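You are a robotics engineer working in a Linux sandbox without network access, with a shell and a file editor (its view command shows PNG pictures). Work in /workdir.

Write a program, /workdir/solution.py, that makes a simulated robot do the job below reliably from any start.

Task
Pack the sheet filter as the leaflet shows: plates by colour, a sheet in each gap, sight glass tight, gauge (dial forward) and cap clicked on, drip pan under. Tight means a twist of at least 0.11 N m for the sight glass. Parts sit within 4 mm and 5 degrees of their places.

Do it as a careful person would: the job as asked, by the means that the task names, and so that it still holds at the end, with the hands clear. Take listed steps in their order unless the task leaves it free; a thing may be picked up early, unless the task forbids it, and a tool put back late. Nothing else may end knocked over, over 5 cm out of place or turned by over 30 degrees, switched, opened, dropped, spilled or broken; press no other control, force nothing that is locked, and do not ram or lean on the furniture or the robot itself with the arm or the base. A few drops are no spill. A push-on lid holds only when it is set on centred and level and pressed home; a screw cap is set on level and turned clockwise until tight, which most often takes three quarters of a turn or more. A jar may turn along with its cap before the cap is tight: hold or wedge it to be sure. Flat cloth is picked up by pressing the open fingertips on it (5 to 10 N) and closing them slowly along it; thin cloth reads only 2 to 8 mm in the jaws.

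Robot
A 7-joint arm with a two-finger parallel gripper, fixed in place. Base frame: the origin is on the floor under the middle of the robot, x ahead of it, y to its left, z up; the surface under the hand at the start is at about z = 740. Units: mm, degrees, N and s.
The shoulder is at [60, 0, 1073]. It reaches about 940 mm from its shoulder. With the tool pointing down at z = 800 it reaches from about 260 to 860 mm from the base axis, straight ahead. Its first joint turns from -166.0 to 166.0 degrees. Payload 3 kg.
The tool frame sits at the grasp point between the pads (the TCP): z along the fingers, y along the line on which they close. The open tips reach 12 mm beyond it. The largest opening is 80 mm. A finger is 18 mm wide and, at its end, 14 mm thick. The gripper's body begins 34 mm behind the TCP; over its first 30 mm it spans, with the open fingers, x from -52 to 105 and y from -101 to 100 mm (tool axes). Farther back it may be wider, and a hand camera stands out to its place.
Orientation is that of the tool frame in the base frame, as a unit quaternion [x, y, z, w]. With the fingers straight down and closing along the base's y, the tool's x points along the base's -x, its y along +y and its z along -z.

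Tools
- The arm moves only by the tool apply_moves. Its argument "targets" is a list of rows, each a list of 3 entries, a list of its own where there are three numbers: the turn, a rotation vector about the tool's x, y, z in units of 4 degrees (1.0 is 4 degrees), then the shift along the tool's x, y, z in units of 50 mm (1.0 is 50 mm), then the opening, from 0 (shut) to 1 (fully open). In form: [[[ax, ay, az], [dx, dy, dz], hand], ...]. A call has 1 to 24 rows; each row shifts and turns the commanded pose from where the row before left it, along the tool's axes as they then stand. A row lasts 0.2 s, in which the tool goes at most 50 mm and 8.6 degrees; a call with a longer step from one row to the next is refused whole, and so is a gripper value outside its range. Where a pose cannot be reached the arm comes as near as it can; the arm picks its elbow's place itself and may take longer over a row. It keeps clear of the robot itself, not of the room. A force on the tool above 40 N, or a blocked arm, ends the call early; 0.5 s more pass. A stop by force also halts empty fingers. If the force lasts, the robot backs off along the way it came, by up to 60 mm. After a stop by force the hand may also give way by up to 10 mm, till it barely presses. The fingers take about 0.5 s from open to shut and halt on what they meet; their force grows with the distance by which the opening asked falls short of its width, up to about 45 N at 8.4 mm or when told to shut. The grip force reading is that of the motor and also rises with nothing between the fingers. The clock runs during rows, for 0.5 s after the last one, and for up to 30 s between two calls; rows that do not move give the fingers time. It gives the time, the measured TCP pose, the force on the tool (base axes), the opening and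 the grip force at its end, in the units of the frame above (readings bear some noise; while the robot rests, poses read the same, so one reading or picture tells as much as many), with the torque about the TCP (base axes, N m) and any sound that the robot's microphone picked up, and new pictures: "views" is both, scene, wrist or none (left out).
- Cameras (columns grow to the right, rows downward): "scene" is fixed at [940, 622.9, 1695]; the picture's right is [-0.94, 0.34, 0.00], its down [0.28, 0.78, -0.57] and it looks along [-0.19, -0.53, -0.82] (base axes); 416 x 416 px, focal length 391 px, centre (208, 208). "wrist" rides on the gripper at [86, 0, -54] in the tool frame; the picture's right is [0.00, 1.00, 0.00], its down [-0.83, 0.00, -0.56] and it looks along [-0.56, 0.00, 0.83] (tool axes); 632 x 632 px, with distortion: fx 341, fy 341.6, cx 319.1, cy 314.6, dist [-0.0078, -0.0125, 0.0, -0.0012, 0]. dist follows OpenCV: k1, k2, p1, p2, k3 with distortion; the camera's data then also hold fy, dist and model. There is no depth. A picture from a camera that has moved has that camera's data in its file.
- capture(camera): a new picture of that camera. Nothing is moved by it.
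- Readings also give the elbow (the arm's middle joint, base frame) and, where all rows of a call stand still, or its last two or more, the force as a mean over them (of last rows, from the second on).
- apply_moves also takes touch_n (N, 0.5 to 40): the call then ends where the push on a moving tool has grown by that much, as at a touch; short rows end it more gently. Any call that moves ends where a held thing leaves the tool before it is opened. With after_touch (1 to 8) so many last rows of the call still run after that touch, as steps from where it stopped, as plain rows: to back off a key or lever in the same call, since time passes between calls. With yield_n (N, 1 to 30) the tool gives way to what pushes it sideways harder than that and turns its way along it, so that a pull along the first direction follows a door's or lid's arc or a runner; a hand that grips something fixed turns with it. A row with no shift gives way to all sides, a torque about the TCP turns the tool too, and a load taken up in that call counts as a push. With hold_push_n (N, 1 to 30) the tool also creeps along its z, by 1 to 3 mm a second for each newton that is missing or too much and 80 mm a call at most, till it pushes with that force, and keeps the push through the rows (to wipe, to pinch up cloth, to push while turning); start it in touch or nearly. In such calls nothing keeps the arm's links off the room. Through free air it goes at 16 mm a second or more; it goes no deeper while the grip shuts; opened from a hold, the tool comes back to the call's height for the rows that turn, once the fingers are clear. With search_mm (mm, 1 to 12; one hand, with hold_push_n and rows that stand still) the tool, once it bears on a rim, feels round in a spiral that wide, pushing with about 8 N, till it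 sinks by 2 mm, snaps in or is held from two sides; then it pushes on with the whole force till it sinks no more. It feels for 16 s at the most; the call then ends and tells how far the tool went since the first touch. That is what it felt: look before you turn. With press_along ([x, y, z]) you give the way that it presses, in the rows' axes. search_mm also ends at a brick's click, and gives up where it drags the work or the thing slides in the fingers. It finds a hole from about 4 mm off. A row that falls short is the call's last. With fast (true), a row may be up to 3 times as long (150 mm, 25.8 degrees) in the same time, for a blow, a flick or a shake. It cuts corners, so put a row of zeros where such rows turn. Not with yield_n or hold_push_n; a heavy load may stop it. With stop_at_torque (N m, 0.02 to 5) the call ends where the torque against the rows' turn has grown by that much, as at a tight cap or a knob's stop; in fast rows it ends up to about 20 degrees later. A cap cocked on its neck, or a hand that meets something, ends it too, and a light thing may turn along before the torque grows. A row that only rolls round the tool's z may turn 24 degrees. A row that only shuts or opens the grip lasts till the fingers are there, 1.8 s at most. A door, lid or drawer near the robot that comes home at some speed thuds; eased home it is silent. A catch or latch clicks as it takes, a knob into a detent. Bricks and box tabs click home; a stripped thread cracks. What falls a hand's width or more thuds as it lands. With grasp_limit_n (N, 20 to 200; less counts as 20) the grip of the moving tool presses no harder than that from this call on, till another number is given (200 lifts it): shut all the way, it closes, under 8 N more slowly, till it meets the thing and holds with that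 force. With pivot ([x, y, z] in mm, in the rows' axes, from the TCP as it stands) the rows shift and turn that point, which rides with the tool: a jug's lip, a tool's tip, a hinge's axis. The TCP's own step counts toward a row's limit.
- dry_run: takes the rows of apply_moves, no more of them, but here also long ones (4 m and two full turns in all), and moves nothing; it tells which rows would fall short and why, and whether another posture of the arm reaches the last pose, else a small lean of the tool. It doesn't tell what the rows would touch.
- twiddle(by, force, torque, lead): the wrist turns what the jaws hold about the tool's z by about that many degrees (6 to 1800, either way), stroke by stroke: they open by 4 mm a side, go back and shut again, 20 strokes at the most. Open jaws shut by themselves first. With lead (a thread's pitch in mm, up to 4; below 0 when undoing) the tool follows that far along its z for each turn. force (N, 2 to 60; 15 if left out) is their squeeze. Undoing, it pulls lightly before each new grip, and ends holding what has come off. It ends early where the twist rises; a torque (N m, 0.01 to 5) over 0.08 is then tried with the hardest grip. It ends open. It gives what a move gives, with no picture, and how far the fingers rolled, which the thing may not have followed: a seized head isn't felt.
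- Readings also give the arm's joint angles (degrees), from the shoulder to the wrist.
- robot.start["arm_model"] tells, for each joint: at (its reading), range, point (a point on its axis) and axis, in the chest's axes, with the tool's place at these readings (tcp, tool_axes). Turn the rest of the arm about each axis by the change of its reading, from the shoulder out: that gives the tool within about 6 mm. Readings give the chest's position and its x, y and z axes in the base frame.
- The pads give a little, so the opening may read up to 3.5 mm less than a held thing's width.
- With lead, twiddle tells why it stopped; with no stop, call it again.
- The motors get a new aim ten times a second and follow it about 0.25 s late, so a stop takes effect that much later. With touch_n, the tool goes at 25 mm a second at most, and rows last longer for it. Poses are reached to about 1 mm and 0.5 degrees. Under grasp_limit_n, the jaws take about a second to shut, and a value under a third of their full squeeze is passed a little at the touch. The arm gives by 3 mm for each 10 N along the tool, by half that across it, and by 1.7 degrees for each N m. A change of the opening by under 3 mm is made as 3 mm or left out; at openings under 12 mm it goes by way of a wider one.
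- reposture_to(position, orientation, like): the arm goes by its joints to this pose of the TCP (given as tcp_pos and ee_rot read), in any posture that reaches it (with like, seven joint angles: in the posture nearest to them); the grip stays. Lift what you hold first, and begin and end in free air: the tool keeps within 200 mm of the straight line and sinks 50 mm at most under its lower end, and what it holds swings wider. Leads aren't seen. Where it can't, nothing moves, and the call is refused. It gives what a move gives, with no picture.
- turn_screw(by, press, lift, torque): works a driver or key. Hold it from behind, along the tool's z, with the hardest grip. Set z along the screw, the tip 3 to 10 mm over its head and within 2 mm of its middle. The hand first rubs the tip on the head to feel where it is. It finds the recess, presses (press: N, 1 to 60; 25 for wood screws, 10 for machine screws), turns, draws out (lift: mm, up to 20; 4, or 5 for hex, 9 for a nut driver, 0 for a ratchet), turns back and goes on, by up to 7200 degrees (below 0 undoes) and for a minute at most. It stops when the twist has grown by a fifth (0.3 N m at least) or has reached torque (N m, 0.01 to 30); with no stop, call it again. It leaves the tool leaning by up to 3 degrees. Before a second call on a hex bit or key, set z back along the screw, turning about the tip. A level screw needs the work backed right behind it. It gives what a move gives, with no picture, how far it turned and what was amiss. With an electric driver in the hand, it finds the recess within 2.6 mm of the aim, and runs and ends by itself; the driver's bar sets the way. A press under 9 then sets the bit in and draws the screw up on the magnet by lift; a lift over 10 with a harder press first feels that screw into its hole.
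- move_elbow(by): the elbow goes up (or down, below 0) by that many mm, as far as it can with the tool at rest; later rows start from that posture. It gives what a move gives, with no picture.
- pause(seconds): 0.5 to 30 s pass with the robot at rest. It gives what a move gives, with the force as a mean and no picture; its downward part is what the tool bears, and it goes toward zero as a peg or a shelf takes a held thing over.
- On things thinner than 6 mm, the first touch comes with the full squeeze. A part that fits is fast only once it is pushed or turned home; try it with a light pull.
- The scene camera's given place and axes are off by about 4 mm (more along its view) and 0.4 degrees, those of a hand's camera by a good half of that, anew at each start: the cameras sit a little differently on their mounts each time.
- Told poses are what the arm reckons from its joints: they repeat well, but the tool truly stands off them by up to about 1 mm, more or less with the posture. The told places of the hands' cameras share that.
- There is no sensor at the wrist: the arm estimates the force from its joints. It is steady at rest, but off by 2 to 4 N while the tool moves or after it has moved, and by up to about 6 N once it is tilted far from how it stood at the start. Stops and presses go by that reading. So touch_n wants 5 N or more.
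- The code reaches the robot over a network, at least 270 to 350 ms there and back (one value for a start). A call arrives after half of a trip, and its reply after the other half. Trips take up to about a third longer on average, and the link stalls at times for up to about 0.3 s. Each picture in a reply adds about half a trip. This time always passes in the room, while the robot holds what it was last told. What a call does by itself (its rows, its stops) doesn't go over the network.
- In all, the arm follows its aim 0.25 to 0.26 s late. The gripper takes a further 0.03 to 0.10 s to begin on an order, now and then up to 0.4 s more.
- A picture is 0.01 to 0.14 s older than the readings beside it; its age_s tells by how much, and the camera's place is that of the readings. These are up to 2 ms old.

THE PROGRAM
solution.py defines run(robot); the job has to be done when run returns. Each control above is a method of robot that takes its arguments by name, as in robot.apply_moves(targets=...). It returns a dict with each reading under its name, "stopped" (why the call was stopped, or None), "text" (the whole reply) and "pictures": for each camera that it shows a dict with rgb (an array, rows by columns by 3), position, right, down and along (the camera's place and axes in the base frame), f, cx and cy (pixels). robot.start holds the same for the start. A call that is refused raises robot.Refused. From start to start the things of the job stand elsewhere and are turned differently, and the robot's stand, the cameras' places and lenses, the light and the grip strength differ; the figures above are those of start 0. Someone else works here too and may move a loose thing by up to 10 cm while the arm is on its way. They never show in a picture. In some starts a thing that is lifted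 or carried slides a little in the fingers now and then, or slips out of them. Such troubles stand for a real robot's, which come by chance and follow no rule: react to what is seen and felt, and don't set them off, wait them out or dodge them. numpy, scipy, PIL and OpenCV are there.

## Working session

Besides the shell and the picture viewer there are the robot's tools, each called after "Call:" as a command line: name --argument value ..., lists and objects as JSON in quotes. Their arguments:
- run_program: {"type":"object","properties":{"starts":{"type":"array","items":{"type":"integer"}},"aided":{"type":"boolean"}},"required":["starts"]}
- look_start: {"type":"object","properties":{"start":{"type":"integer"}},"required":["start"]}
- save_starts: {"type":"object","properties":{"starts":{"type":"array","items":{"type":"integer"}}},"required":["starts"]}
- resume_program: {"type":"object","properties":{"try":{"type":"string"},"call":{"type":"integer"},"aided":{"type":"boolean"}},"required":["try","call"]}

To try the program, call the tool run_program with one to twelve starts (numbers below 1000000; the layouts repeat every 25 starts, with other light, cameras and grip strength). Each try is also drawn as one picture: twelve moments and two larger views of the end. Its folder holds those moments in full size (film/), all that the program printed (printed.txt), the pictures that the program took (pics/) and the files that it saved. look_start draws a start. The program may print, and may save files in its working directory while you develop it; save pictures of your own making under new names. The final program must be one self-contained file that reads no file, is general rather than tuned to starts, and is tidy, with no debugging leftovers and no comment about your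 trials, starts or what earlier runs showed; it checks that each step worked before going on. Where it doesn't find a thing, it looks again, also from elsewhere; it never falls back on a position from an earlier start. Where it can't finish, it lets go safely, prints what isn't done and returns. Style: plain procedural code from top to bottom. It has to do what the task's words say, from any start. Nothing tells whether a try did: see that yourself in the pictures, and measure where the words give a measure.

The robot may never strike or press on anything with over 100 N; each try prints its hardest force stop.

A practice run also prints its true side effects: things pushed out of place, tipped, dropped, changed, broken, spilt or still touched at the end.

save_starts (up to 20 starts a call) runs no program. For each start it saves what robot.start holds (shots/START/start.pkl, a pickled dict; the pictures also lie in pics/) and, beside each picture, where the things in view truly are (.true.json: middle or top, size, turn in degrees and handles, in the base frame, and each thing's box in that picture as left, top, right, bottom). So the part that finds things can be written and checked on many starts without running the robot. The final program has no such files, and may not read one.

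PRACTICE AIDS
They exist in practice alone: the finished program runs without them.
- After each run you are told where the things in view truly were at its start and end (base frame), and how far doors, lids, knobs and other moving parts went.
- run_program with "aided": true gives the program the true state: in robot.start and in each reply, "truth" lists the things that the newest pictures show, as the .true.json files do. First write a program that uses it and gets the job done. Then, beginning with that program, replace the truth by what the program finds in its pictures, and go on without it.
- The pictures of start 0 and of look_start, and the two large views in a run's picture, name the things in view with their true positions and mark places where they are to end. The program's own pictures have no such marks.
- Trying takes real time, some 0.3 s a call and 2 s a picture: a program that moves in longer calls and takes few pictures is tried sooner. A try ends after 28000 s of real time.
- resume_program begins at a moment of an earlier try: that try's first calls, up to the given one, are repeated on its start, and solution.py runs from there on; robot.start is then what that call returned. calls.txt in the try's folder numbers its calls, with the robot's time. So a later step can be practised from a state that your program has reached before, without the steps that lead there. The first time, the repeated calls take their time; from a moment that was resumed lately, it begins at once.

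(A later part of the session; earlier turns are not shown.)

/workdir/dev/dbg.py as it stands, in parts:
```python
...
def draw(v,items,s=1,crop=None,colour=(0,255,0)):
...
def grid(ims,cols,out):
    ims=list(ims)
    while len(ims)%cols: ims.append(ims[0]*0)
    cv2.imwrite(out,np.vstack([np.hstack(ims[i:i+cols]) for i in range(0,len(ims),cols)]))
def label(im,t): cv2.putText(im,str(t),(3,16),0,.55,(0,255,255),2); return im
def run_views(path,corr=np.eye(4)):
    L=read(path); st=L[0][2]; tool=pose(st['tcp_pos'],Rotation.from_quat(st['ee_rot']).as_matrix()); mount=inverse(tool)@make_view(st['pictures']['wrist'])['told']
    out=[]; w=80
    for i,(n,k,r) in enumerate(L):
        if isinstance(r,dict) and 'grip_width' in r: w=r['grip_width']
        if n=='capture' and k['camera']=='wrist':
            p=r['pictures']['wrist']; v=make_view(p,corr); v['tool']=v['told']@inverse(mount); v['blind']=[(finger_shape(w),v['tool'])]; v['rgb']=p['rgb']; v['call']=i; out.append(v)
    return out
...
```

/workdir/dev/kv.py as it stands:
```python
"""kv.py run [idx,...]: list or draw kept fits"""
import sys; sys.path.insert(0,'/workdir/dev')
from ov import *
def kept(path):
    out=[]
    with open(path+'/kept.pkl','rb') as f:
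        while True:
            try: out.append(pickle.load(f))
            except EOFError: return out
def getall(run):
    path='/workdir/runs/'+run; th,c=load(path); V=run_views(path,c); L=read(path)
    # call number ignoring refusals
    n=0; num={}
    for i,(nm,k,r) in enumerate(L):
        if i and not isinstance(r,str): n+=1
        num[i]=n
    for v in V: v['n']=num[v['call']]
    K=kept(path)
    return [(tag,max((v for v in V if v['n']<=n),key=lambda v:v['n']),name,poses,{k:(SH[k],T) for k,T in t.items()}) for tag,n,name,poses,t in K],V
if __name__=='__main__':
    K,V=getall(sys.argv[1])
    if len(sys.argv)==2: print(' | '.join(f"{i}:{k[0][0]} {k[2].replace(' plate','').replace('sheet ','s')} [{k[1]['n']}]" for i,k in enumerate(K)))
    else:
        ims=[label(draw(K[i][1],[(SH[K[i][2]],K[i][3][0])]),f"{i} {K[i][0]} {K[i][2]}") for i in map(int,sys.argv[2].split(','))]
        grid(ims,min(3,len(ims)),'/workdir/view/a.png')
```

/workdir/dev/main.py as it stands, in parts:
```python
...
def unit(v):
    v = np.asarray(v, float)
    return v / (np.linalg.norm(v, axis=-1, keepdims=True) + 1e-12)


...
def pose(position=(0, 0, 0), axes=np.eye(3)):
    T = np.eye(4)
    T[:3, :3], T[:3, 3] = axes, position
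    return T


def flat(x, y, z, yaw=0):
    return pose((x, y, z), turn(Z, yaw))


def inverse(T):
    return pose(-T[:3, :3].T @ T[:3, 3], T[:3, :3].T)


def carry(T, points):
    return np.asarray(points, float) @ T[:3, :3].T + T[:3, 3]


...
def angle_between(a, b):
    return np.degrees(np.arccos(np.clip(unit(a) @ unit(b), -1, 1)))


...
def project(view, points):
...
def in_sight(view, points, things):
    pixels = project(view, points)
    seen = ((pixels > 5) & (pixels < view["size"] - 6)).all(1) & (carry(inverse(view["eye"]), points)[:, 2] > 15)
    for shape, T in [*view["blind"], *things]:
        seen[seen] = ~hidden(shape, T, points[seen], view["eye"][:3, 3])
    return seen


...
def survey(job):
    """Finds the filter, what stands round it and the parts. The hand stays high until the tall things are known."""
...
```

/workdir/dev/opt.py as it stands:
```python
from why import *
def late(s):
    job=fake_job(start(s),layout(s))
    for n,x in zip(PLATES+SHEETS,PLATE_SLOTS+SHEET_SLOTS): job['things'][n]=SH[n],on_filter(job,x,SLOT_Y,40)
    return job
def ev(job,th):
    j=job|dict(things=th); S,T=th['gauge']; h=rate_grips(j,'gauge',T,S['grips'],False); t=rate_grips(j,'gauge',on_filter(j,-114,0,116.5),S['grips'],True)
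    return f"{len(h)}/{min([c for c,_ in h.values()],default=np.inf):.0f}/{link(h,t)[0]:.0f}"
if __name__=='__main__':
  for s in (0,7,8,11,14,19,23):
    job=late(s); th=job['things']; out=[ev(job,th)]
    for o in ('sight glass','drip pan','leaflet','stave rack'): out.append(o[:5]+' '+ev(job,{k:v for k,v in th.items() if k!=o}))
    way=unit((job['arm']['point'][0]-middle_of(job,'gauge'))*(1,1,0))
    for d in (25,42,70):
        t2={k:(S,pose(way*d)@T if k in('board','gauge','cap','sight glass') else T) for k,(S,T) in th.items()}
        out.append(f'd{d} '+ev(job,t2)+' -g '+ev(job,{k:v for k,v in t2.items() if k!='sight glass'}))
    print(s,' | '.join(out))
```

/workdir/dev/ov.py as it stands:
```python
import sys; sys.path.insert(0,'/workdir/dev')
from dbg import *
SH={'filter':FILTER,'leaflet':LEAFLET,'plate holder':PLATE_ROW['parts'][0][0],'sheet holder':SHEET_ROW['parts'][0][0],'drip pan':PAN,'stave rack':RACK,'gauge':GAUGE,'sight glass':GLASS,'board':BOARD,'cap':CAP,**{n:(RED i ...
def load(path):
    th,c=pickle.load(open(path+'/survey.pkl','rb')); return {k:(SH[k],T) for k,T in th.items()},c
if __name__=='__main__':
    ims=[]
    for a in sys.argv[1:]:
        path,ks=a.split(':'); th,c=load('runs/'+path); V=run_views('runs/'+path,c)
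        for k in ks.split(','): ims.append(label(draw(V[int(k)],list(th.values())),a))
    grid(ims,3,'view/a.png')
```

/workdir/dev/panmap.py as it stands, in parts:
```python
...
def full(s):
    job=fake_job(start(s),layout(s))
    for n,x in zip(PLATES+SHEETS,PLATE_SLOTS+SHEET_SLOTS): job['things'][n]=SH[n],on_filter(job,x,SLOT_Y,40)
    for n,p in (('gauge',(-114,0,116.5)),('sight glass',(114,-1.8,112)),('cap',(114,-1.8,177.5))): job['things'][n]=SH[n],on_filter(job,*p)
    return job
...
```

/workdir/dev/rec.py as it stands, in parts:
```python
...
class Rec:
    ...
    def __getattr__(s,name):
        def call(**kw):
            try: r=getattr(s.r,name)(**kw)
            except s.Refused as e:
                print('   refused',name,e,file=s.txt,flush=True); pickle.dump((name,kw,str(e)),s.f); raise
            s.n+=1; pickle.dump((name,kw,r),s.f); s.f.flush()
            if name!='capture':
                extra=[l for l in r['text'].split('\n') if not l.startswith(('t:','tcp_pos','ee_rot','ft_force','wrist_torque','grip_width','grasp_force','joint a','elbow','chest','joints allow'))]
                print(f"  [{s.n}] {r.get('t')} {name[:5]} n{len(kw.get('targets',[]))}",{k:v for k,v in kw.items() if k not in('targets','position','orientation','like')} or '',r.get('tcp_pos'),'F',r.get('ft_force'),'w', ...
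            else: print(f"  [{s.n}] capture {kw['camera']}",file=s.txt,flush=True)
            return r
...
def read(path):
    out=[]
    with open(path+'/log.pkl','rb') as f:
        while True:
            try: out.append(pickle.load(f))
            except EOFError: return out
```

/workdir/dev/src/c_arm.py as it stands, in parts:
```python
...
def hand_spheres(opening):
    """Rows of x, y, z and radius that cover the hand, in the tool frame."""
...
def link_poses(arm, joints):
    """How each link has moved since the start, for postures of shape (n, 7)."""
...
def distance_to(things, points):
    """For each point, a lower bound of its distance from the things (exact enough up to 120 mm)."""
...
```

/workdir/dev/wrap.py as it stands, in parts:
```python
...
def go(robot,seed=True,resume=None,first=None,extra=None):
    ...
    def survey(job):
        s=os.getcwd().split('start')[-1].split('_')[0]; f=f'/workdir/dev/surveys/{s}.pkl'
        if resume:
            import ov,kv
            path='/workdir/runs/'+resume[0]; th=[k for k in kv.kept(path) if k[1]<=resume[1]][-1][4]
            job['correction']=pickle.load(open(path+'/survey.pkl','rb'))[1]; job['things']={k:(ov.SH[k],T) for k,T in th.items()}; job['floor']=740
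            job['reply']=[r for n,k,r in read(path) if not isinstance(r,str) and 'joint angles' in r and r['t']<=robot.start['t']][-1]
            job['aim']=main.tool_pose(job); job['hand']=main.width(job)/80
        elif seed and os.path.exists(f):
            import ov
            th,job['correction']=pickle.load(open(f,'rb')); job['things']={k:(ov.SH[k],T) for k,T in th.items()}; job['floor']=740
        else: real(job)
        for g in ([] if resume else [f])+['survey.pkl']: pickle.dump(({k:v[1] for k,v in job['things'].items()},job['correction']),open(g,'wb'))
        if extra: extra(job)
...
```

```bash
cd /workdir; cat dev/inhand.py; python3 dev/inhand.py 024 2.0 | cut -c1-200 | head -40
```

```text
"""in-hand fit against truth for aided runs"""
import sys,glob; sys.path.insert(0,'/workdir/dev')
from kv import *
np.set_printoptions(precision=1,suppress=True)
TN={'sheet':'filter sheet','plate':'plate','gauge':'pressure gauge','glass':'sight glass','cap':'vent cap','pan':'drip pan'}
for path in sorted(glob.glob('/workdir/runs/'+sys.argv[1]+'*')):
    run=path.split('/')[-1]; K,V=getall(run); L=read(path)
    for i,(tag,v,name,poses,th) in enumerate(K):
        if tag!='hand': continue
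        tr=L[v['call']][2].get('truth'); tr=tr if isinstance(tr,list) else tr['things']
        key=[t for k,t in TN.items() if k in name][0]; c=[carry(T,SH[name]['middle']) for T in poses]
        cand=[t for t in tr if key in t['name']]
        if not cand: continue
        t=min(cand,key=lambda t:np.linalg.norm(t['centre']-c[0]))
        e=[(np.array(t['centre'])-x)@poses[1][:3,:3] for x in c]
        if max(np.linalg.norm(e,axis=1))>float(sys.argv[2]): print(run[9:],i,name,'fit err',e[0],'slid',e[1],'tilt',t['tilt'],round(angle_between(poses[0][:3,2],Z),1))
0 13 sheet 1 fit err [ 0.4 -4.1 -0.1] slid [  1.    7.4 -10.2] tilt 9 10.8
0 14 sheet 1 fit err [0.1 0.4 0.3] slid [-0.  -3.9  2.1] tilt 2 1.7
0 17 sheet 2 fit err [0.6 0.6 0.1] slid [ 0.9  1.7 -1.8] tilt 2 1.9
0 23 sheet 4 fit err [ 0.5 -1.8 -1.3] slid [  0.4  10.2 -12.3] tilt 11 10.8
0 42 sight glass fit err [0.4 0.1 4.4] slid [ 0.5  0.9 -0.6] tilt 1 0.6
1 29 gauge fit err [-0.8  0.3 -1.2] slid [-0.7  1.2 -1.5] tilt 91 91.4
1 32 gauge fit err [ 0.5  0.5 -1.3] slid [ 0.7  1.1 -1.8] tilt 1 2.5
14 30 sight glass fit err [0.5 1.  1. ] slid [ 2.  -1.4  0.2] tilt 6 6.2
14 33 gauge fit err [ 0.9 -0.5 -1.8] slid [ 0.8 -0.5 -2.6] tilt 90 91.2
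14 36 gauge fit err [ 0.7 -4.5  1. ] slid [ 1.3 -1.3 -0.4] tilt 0 3.5
14 37 gauge fit err [-0.2 -3.8  1.9] slid [-1.  -4.8  3.7] tilt 6 5.3
14 50 drip pan fit err [ 1.5 -2.4  1.4] slid [ 1.4 -1.1 -1.3] tilt 1 0.1
19 25 sheet 5 fit err [-0.3  0.6 -2.1] slid [-0.4 -0.6 -0.3] tilt 0 1.2
2 22 sheet 4 fit err [ 0.2  0.3 -0.3] slid [ 0.2  3.3 -4.3] tilt 3 2.7
22 29 drip pan fit err [ 0.  -2.2  0.6] slid [ 0.7 -2.3 -0.6] tilt 0 0.2
22 37 sight glass fit err [-1.1  1.  -1.1] slid [-1.2  0.7 -1.7] tilt 90 91.0
7 23 sheet 4 fit err [ 0.2 -0.3 -0.1] slid [ 0.1  4.  -4.6] tilt 5 4.7
7 38 sight glass fit err [0.3 0.6 1.7] slid [-0.4 -0.5 -3. ] tilt 0 4.1
7 41 sight glass fit err [-0.8  0.1  0.1] slid [-1.8 -0.2 -2.5] tilt 2 2.4
7 49 drip pan fit err [-0.7 -1.8  1.6] slid [-0.3  0.1 -0.5] tilt 1 0.6
```

```bash
cd /workdir; cat dev/kv.py | head -50; cat > dev/t.py <<'EOF'
from opt import *
from rec import read
L=read('/workdir/runs/024_start19'); job=full(19); job['things'].pop('drip pan'); arm=job['arm']
n=0
for name,kw,r in L[1:]:
    if isinstance(r,str): continue
    n+=1
    if n in (374,375,376,377):
        q=np.array([r['joint angles']]); links=link_poses(arm,q); tool=links[0,6]@arm['tool']; h=hand_spheres(6)
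        C=np.vstack([[carry(links[0,l],c) for l,c in zip(arm['link'],arm['centre'])],carry(tool,h[:,:3])]); R=np.r_[arm['radius'],h[:,3]]
        D=np.array([distance_to([t],C)-R for t in job['things'].values()]); names=list(job['things'])
        o=np.dstack(np.unravel_index(np.argsort(D.ravel()),D.shape))[0][:4]; Fi=inverse(job['things']['filter'][1])
        print(n,(Fi@tool)[:3,0],r['wrist_torque'],[(names[a],int(b) if b<14 else h[b-14].tolist(),round(D[a,b],1)) for a,b in o])
EOF
cd dev; python3 t.py; grep -A8 -i push ../runs/022_start2/log.txt | tail -8 | cut -c1-160;  tail -5 ../runs/022_start2/log.txt | cut -c1-160
```

```text
"""kv.py run [idx,...]: list or draw kept fits"""
import sys; sys.path.insert(0,'/workdir/dev')
from ov import *
def kept(path):
    out=[]
    with open(path+'/kept.pkl','rb') as f:
        while True:
            try: out.append(pickle.load(f))
            except EOFError: return out
def getall(run):
    path='/workdir/runs/'+run; th,c=load(path); V=run_views(path,c); L=read(path)
    # call number ignoring refusals
    n=0; num={}
    for i,(nm,k,r) in enumerate(L):
        if i and not isinstance(r,str): n+=1
        num[i]=n
    for v in V: v['n']=num[v['call']]
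    K=kept(path)
    return [(tag,max((v for v in V if v['n']<=n),key=lambda v:v['n']),name,poses,{k:(SH[k],T) for k,T in t.items()}) for tag,n,name,poses,t in K],V
if __name__=='__main__':
    K,V=getall(sys.argv[1])
    if len(sys.argv)==2: print(' | '.join(f"{i}:{k[0][0]} {k[2].replace(' plate','').replace('sheet ','s')} [{k[1]['n']}]" for i,k in enumerate(K)))
    else:
        ims=[label(draw(K[i][1],[(SH[K[i][2]],K[i][3][0])]),f"{i} {K[i][0]} {K[i][2]}") for i in map(int,sys.argv[2].split(','))]
        grid(ims,min(3,len(ims)),'/workdir/view/a.png')
374 [ 0.3 -0.9  0.3] [0.02, 0.07, 0.0] [('sheet 1', 13, np.float64(8.2)), ('sheet 3', 12, np.float64(9.0)), ('sheet 2', 13, np.float64(11.5)), ('sheet 5', 11, np.float64(11.6))]
375 [ 0.2 -0.9  0.3] [-0.01, 0.62, -0.25] [('first red plate', 13, np.float64(2.4)), ('first blue plate', 12, np.float64(3.4)), ('second red plate', 12, np.float64(3.9)), ('gauge', 13, np.float64(4.3))]
376 [ 0.2 -0.9  0.2] [0.07, 1.15, -0.91] [('first red plate', 13, np.float64(4.0)), ('first blue plate', 12, np.float64(5.0)), ('second red plate', 12, np.float64(5.3)), ('gauge', 13, np.float64(5.7))]
377 [ 0.2 -0.9  0.2] [-0.07, 0.1, 0.1] [('filter', [0.0, -70.0, -80.0, 31.0], np.float64(5.6)), ('second blue plate', [0.0, -70.0, -80.0, 31.0], np.float64(8.1)), ('first red plate', 13, np.float64(8.9)), ('gauge', 13, np.float64(9.0))]
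  [41] 120.9 repos n0  [386.1, 41.6, 858.9] F [-1.0, -0.2, 1.7] w 0.0 24.1 q [-3, -8, 4, 166, 71, 33, -143]
  [42] 122.5 repos n0  [467.3, 69.8, 811.8] F [-1.3, 0.4, 2.1] w 0.0 24.4 q [5, 13, 0, 149, 70, 31, -142]
  [43] 125.3 apply n5 {'touch_n': 8} [470.5, 94.6, 769.1] F [-0.5, -0.8, 3.1] w 0.0 23.3 q [6, 21, 4, 144, 80, 28, -150]
  [44] 127.3 apply n4 {'touch_n': 20} [474.5, 125.4, 769.1] F [-1.8, -0.5, 1.9] w 0.0 24.2 q [8, 22, 6, 143, 83, 26, -148]
  [45] 128.6 apply n2  [471.2, 100.6, 811.7] F [-0.5, -0.3, 0.8] w 0.0 23.8 q [7, 13, 3, 148, 73, 29, -141]
```

```bash
cd /workdir/dev; cat > t.py <<'EOF'
from opt import *
from rec import read
from kv import *
L=[x for x in read('/workdir/runs/024_start19') if not isinstance(x[2],str)]; job=full(19); F=job['things']['filter'][1]
for n in (375,376):
    r=L[n][2]; T=pose(r['tcp_pos'],Rotation.from_quat(r['ee_rot']).as_matrix())
    print(carry(inverse(T)@F,[(55.2,-80,141),(79,-80,141),(55.2,-80,110),(79,-80,110),(79,-80,80),(39,-76,133)]).round())
K,V=getall('024_start14'); ims=[]
for i in (36,37,38):
    ims.append(label(draw(K[i][1],[(SH[K[i][2]],K[i][3][0])]),f"{i} {K[i][0]} {K[i][2]}"))
K,V=getall('024_start1'); ims.append(draw(K[32][1],[(GAUGE,K[32][3][0])]))
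K,V=getall('024_start2'); v=[k for k in K if k[2]=='sheet 5'][0]; ims.append(draw(v[1],[v[4]['sheet holder']]))
ims.append(cv2.resize(cv2.imread('/workdir/runs/024_start2/film/11_601s.png'),ims[0].shape[1::-1]))
grid(ims,3,'/workdir/view/a.png')
EOF
python3 t.py
```

```text
[[ -29.  -85. -108.]
 [ -23. -108. -107.]
 [ -37.  -85.  -78.]
 [ -31. -108.  -77.]
 [ -39. -108.  -48.]
 [ -39.  -71. -103.]]
[[ -29.  -85. -107.]
 [ -24. -108. -106.]
 [ -37.  -85.  -77.]
 [ -31. -108.  -76.]
 [ -39. -108.  -47.]
 [ -39.  -70. -102.]]
```

View /workdir/view/a.png

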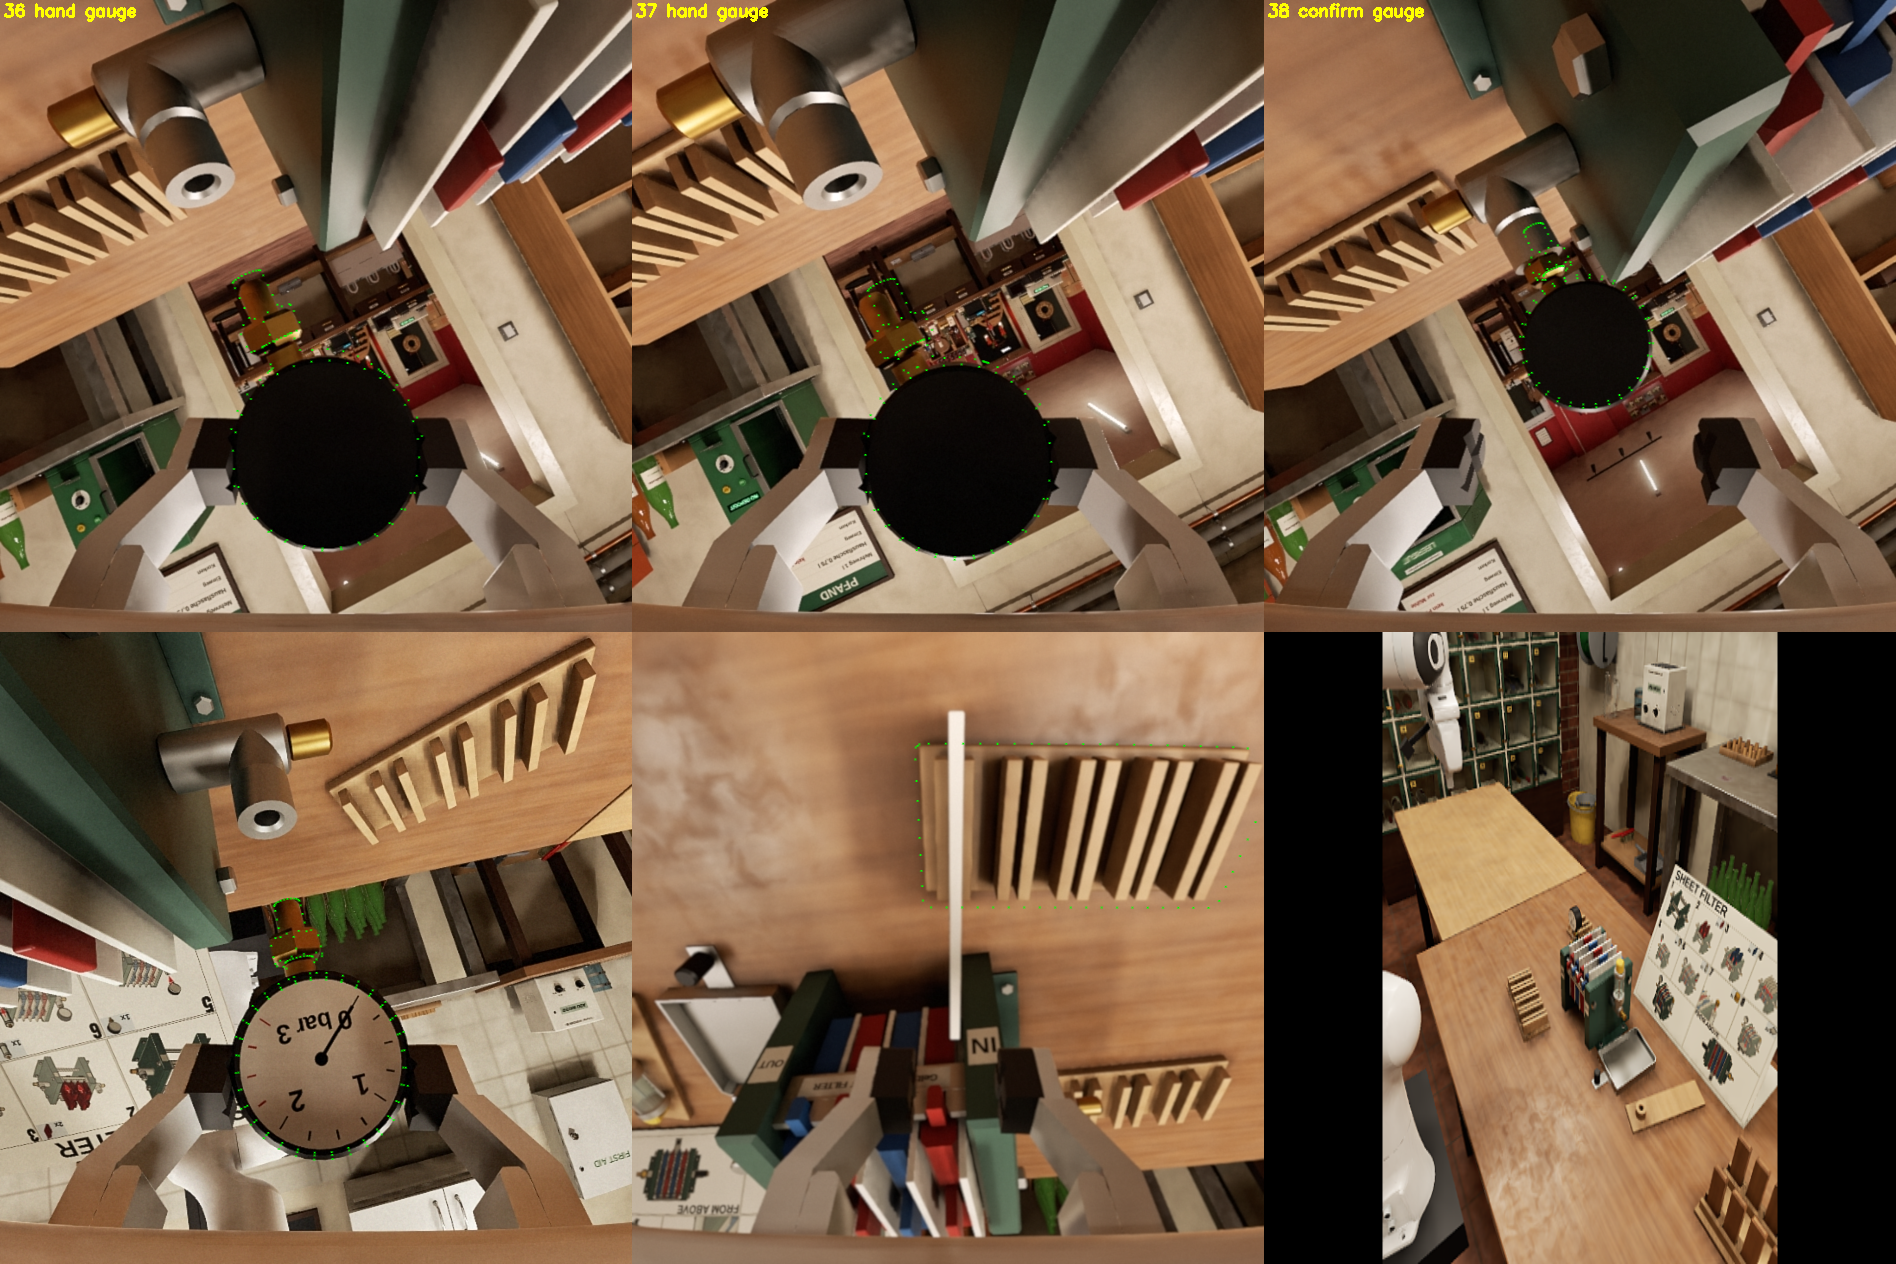

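```bash
cd /workdir/dev; cat > t.py <<'EOF'
from opt import *
from rec import read
import glob
for path in sorted(glob.glob('/workdir/runs/024*')):
    L=[x for x in read(path) if not isinstance(x[2],str)]; F=pickle.load(open(path+'/survey.pkl','rb'))[0]['filter']; Fi=inverse(F)
    txt=open(path+'/log.txt').read().split('\n')
    for i,l in enumerate(txt):
        if l.startswith('stroke') and '-104' in l:
            calls=[]
            for m in txt[i+1:]:
                if m.startswith(('stroke',)): break
                if m.startswith('  ['): calls.append((int(m[3:m.index(']')]),m))
            t=[n for n,m in calls if 'touch_n' in m][-1]; c=[n for n,m in calls if 'capture' in m and n>t][0]
            r=L[t][2]; T=Fi@pose(r['tcp_pos'],Rotation.from_quat(r['ee_rot']).as_matrix()); tr=L[c][2]['truth']; tr=tr if isinstance(tr,list) else tr['things']
            p=[carry(Fi,x['centre']) for x in tr if x['name']=='drip pan']; own=[m for m in txt[i+1:] if m.startswith('confirm')][1]
            print(path[-7:],l[7:22],'tcp',T[:3,3],'lean',round(angle_between(T[:3,2],-Z)),'pan',p,own[own.rindex('['):own.rindex(']')],np.array(r['ft_force']))
EOF
python3 t.py; python3 -c "
import cv2; im=cv2.imread('/workdir/runs/024_start23/film.png'); print(im.shape); h=im.shape[0]; cv2.imwrite('/workdir/view/a.png',im[int(h*0.5):])"
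```

```text
_start0 -42 to -23 grip tcp [  -0.1 -122.1   28.5] lean 3 pan [array([  1.1, -22.8,  15. ])] [  0.8 -20.6   0.2 [-0.7  0.8 -1.5]
_start1 -53 to -20 grip tcp [  -0.7 -120.5   31.1] lean 9 pan [array([ -1.8, -18.7,  15. ])] [ -2.  -19.6   1.4 [ 3.6 -2.1 -0.1]
start14 -35 to -20 grip tcp [  -0.6 -120.4   30.1] lean 14 pan [array([  0.4, -19.8,  15. ])] [ -0.7 -16.9  -0.  [ 0.3 -2.8 -2.6]
start19 -56 to -26 grip tcp [ -22.2 -125.2   28.3] lean 0 pan [array([  0.1, -26.4,  15. ])] [ -0.1 -24.7   0.2 [0.6 0.3 1.4]
start19 -25 to -20 grip tcp [  -0.4 -119.8   28.9] lean 6 pan [array([  0.1, -19.4,  15. ])] [ -0.3 -17.   -0.  [0.1 0.  1.1]
start19 -17 to -20 grip tcp [   0.3 -120.1   29.7] lean 9 pan [array([  0.1, -19.4,  15. ])] [  0.2 -17.5   0.5 [1.9 1.  2.5]
start22 -45 to -26 grip tcp [  -0.2 -125.1   28.3] lean 0 pan [array([  1.3, -25.7,  15. ])] [  1.1 -24.    0.5 [-0.4 -1.   0.9]
start22 -24 to -20 grip tcp [ -22.2 -119.7   29.2] lean 6 pan [array([  1.3, -20. ,  15. ])] [  1.3 -18.3   0.5 [ 1.2 -0.1  1. ]
_start7 -178 to -104 gr tcp [ -50.7 -138.5   17.8] lean 0 pan [array([   0.2, -104.5,   15. ])] [-3.000e-01 -1.037e+02  1.000e-01 [-1.   0.6 -3.2]
_start7 -104 to -35 gri tcp [   0.1 -116.6   20.2] lean 9 pan [array([  0.2, -35.2,  15. ])] [  0.3 -33.9   0.1 [-1.1 -0.5 -1.2]
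_start7 -34 to -20 grip tcp [   0.1 -120.6   30.2] lean 14 pan [array([ -0.5, -18.9,  15. ])] [ -0.  -16.8  -0.3 [ 2.6 -3.2 -2.1]
_start7 -17 to -20 grip tcp [   0.  -120.5   30.2] lean 14 pan [array([ -0.5, -18.9,  15. ])] [ -0.1 -16.9  -0.1 [-0.1 -2.3 -1.6]
_start7 -17 to -20 grip tcp [   0.1 -120.5   30.2] lean 14 pan [array([ -0.5, -18.9,  15. ])] [ -0.1 -17.5  -0.2 [ 0.9 -1.8  0.1]
(1000, 1280, 3)
```

View /workdir/runs/024_start23/film.png

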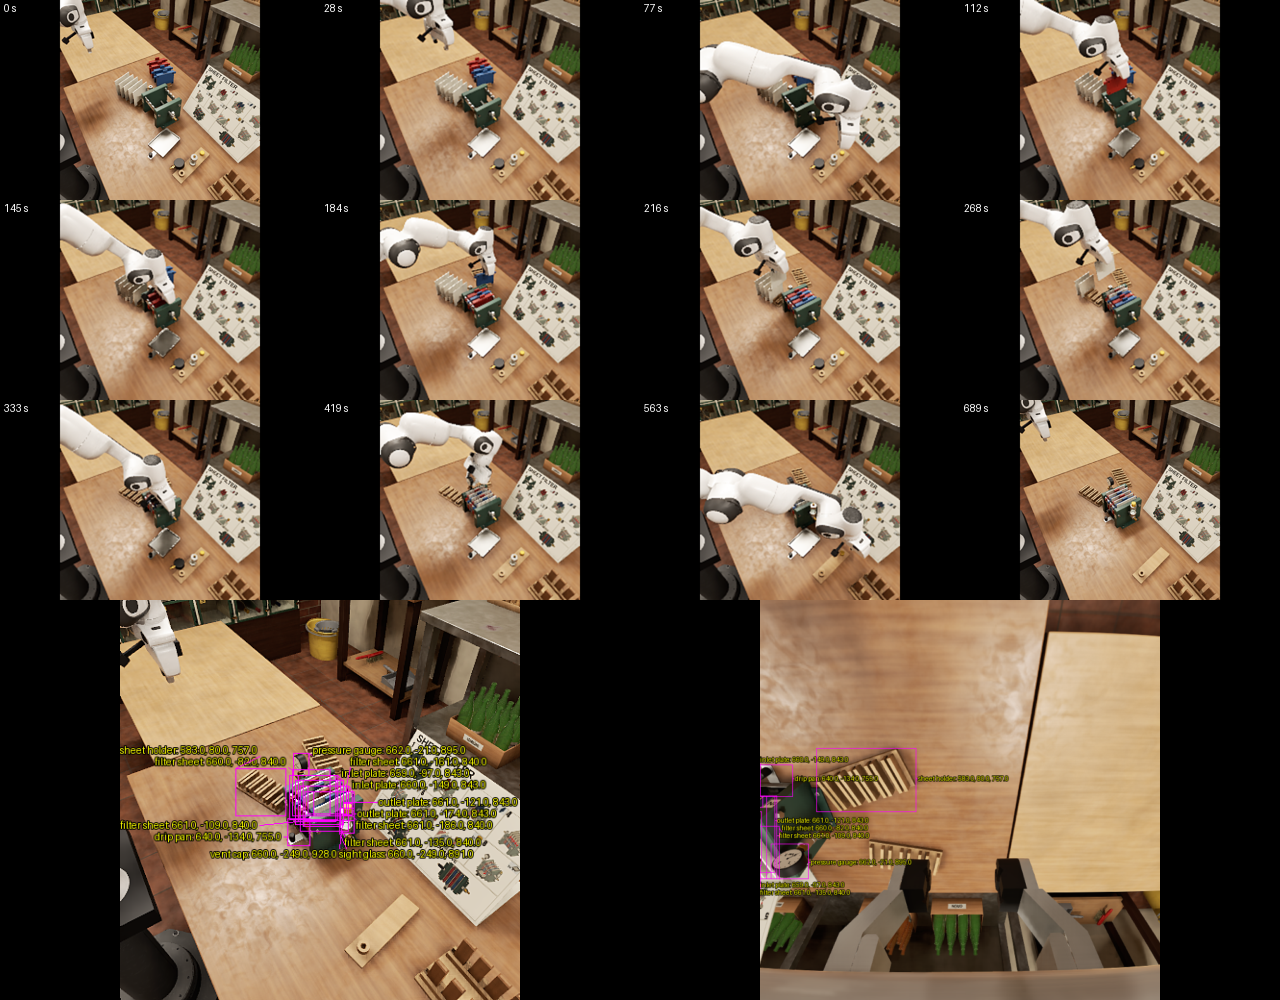

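```bash
cd /workdir/dev; cat > t.py <<'EOF'
from kv import *
ims=[]
for run,back in (('024_start7',1),('024_start19',1),('024_start14',1)):
    K,V=getall(run); k=[k for k in K if k[2]=='drip pan'][-back]; v=k[1]; L=read('/workdir/runs/'+run); tr=L[v['call']][2]['truth']; tr=tr if isinstance(tr,list) else tr['things']
    t=[x for x in tr if x['name']=='drip pan'][0]; T=flat(*t['centre'][:2],740,t['yaw']); print(t,k[3][0][:3,3])
    im=draw(v,[(PAN,T)]); c=project(v,carry(T,[(0,-70,10)]))[0].astype(int); x0,y0=np.clip(c-150,0,632-300)
    ims.append(cv2.resize(im[y0:y0+300,x0:x0+300],(632,632),interpolation=cv2.INTER_CUBIC))
grid(ims,3,'/workdir/view/a.png')
EOF
python3 t.py
```

```text
{'name': 'drip pan', 'centre': [595.0, -263.0, 755.0], 'size': [104.0, 186.0, 30.0], 'yaw': 45.0, 'tilt': 0, 'foot_top_z': [740.0, 770.0]} [ 594.30777782 -261.6809863   739.84109833]
{'name': 'drip pan', 'centre': [707.0, 135.0, 755.0], 'size': [104.0, 186.0, 30.0], 'yaw': 90.0, 'tilt': 0, 'foot_top_z': [740.0, 770.0]} [705.11296886 135.06594377 740.54518975]
{'name': 'drip pan', 'centre': [562.0, -300.0, 755.0], 'size': [104.0, 186.0, 30.0], 'yaw': 45.0, 'tilt': 0, 'foot_top_z': [740.0, 770.0]} [ 561.0361101  -302.32480825  740.6417603 ]
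```

View /workdir/view/a.png

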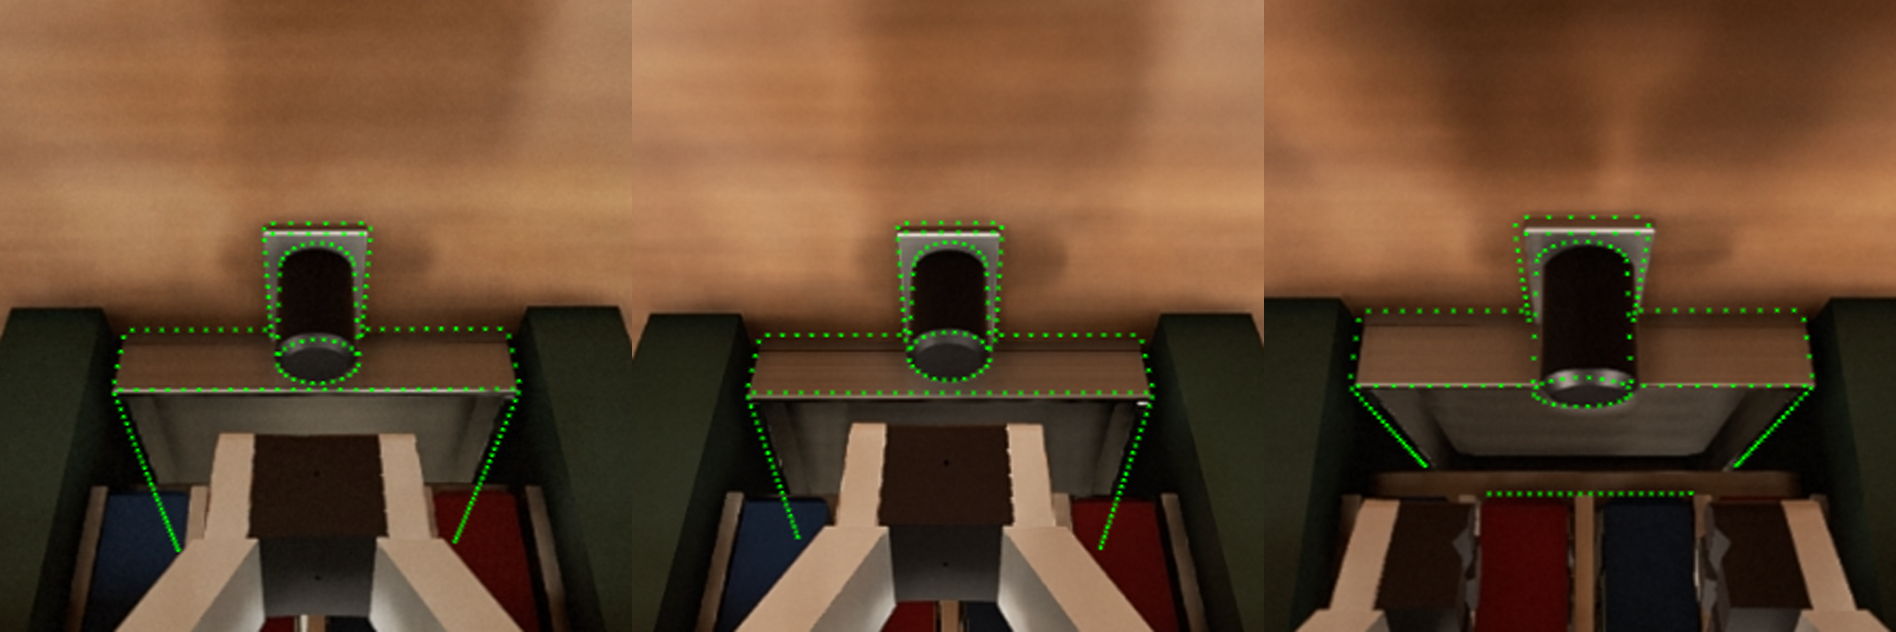

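```bash
cd /workdir; ls view | head -50 | tr '\n' ' '; cat > dev/t.py <<'EOF'
from kv import *
import glob
# find the views that show the lower right of the leaflet largest, and rectify them
best=[]
for path in glob.glob('/workdir/runs/024*')+glob.glob('/workdir/runs/020*'):
    try: th,c=load(path); V=run_views(path,c)
    except Exception as e: continue
    T=th['leaflet'][1]; a,b=np.array([0,-96.5,1]),np.array([0,55,265])
    P=lambda u,w:carry(T,a+np.outer(w,b-a)+np.outer(u,X))
    C=P(np.array([105,210,210,105.]),np.array([0,0,.45,.45]))
    for v in V:
        if in_sight(v,C,[]).all():
            n=unit(np.cross(C[1]-C[0],C[3]-C[0])); 
            if n@(v['eye'][:3,3]-C[0])>0: best.append((cv2.contourArea(project(v,C).astype(np.float32)),path,v['call'],v,T))
best.sort(key=lambda x:-x[0]); ims=[]
for ar,path,call,v,T in best[:3]:
    print(ar,path,call); u,w=np.meshgrid(np.linspace(90,215,600),np.linspace(.45,0,660))
    px=project(v,carry(T,a+np.outer(w.ravel(),b-a)+np.outer(u.ravel(),X))).reshape(660,600,2).astype(np.float32)
    rgb=read(path)[call][2]['pictures']['wrist']['rgb']; ims.append(cv2.remap(rgb,px,None,cv2.INTER_CUBIC)[...,::-1])
cv2.imwrite('/workdir/view/a.png',np.hstack(ims))
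EOF
cd dev; python3 t.py
```

```text
a.png b.png m_scene0.png m_scene1.png m_scene2.png m_wrist0.png m_wrist1.png m_wrist2.png t.png u.png 23392.478046943434 /workdir/runs/024_start23 32
15245.325288831955 /workdir/runs/020_start3 224
14704.613914438989 /workdir/runs/020_start9 264
```

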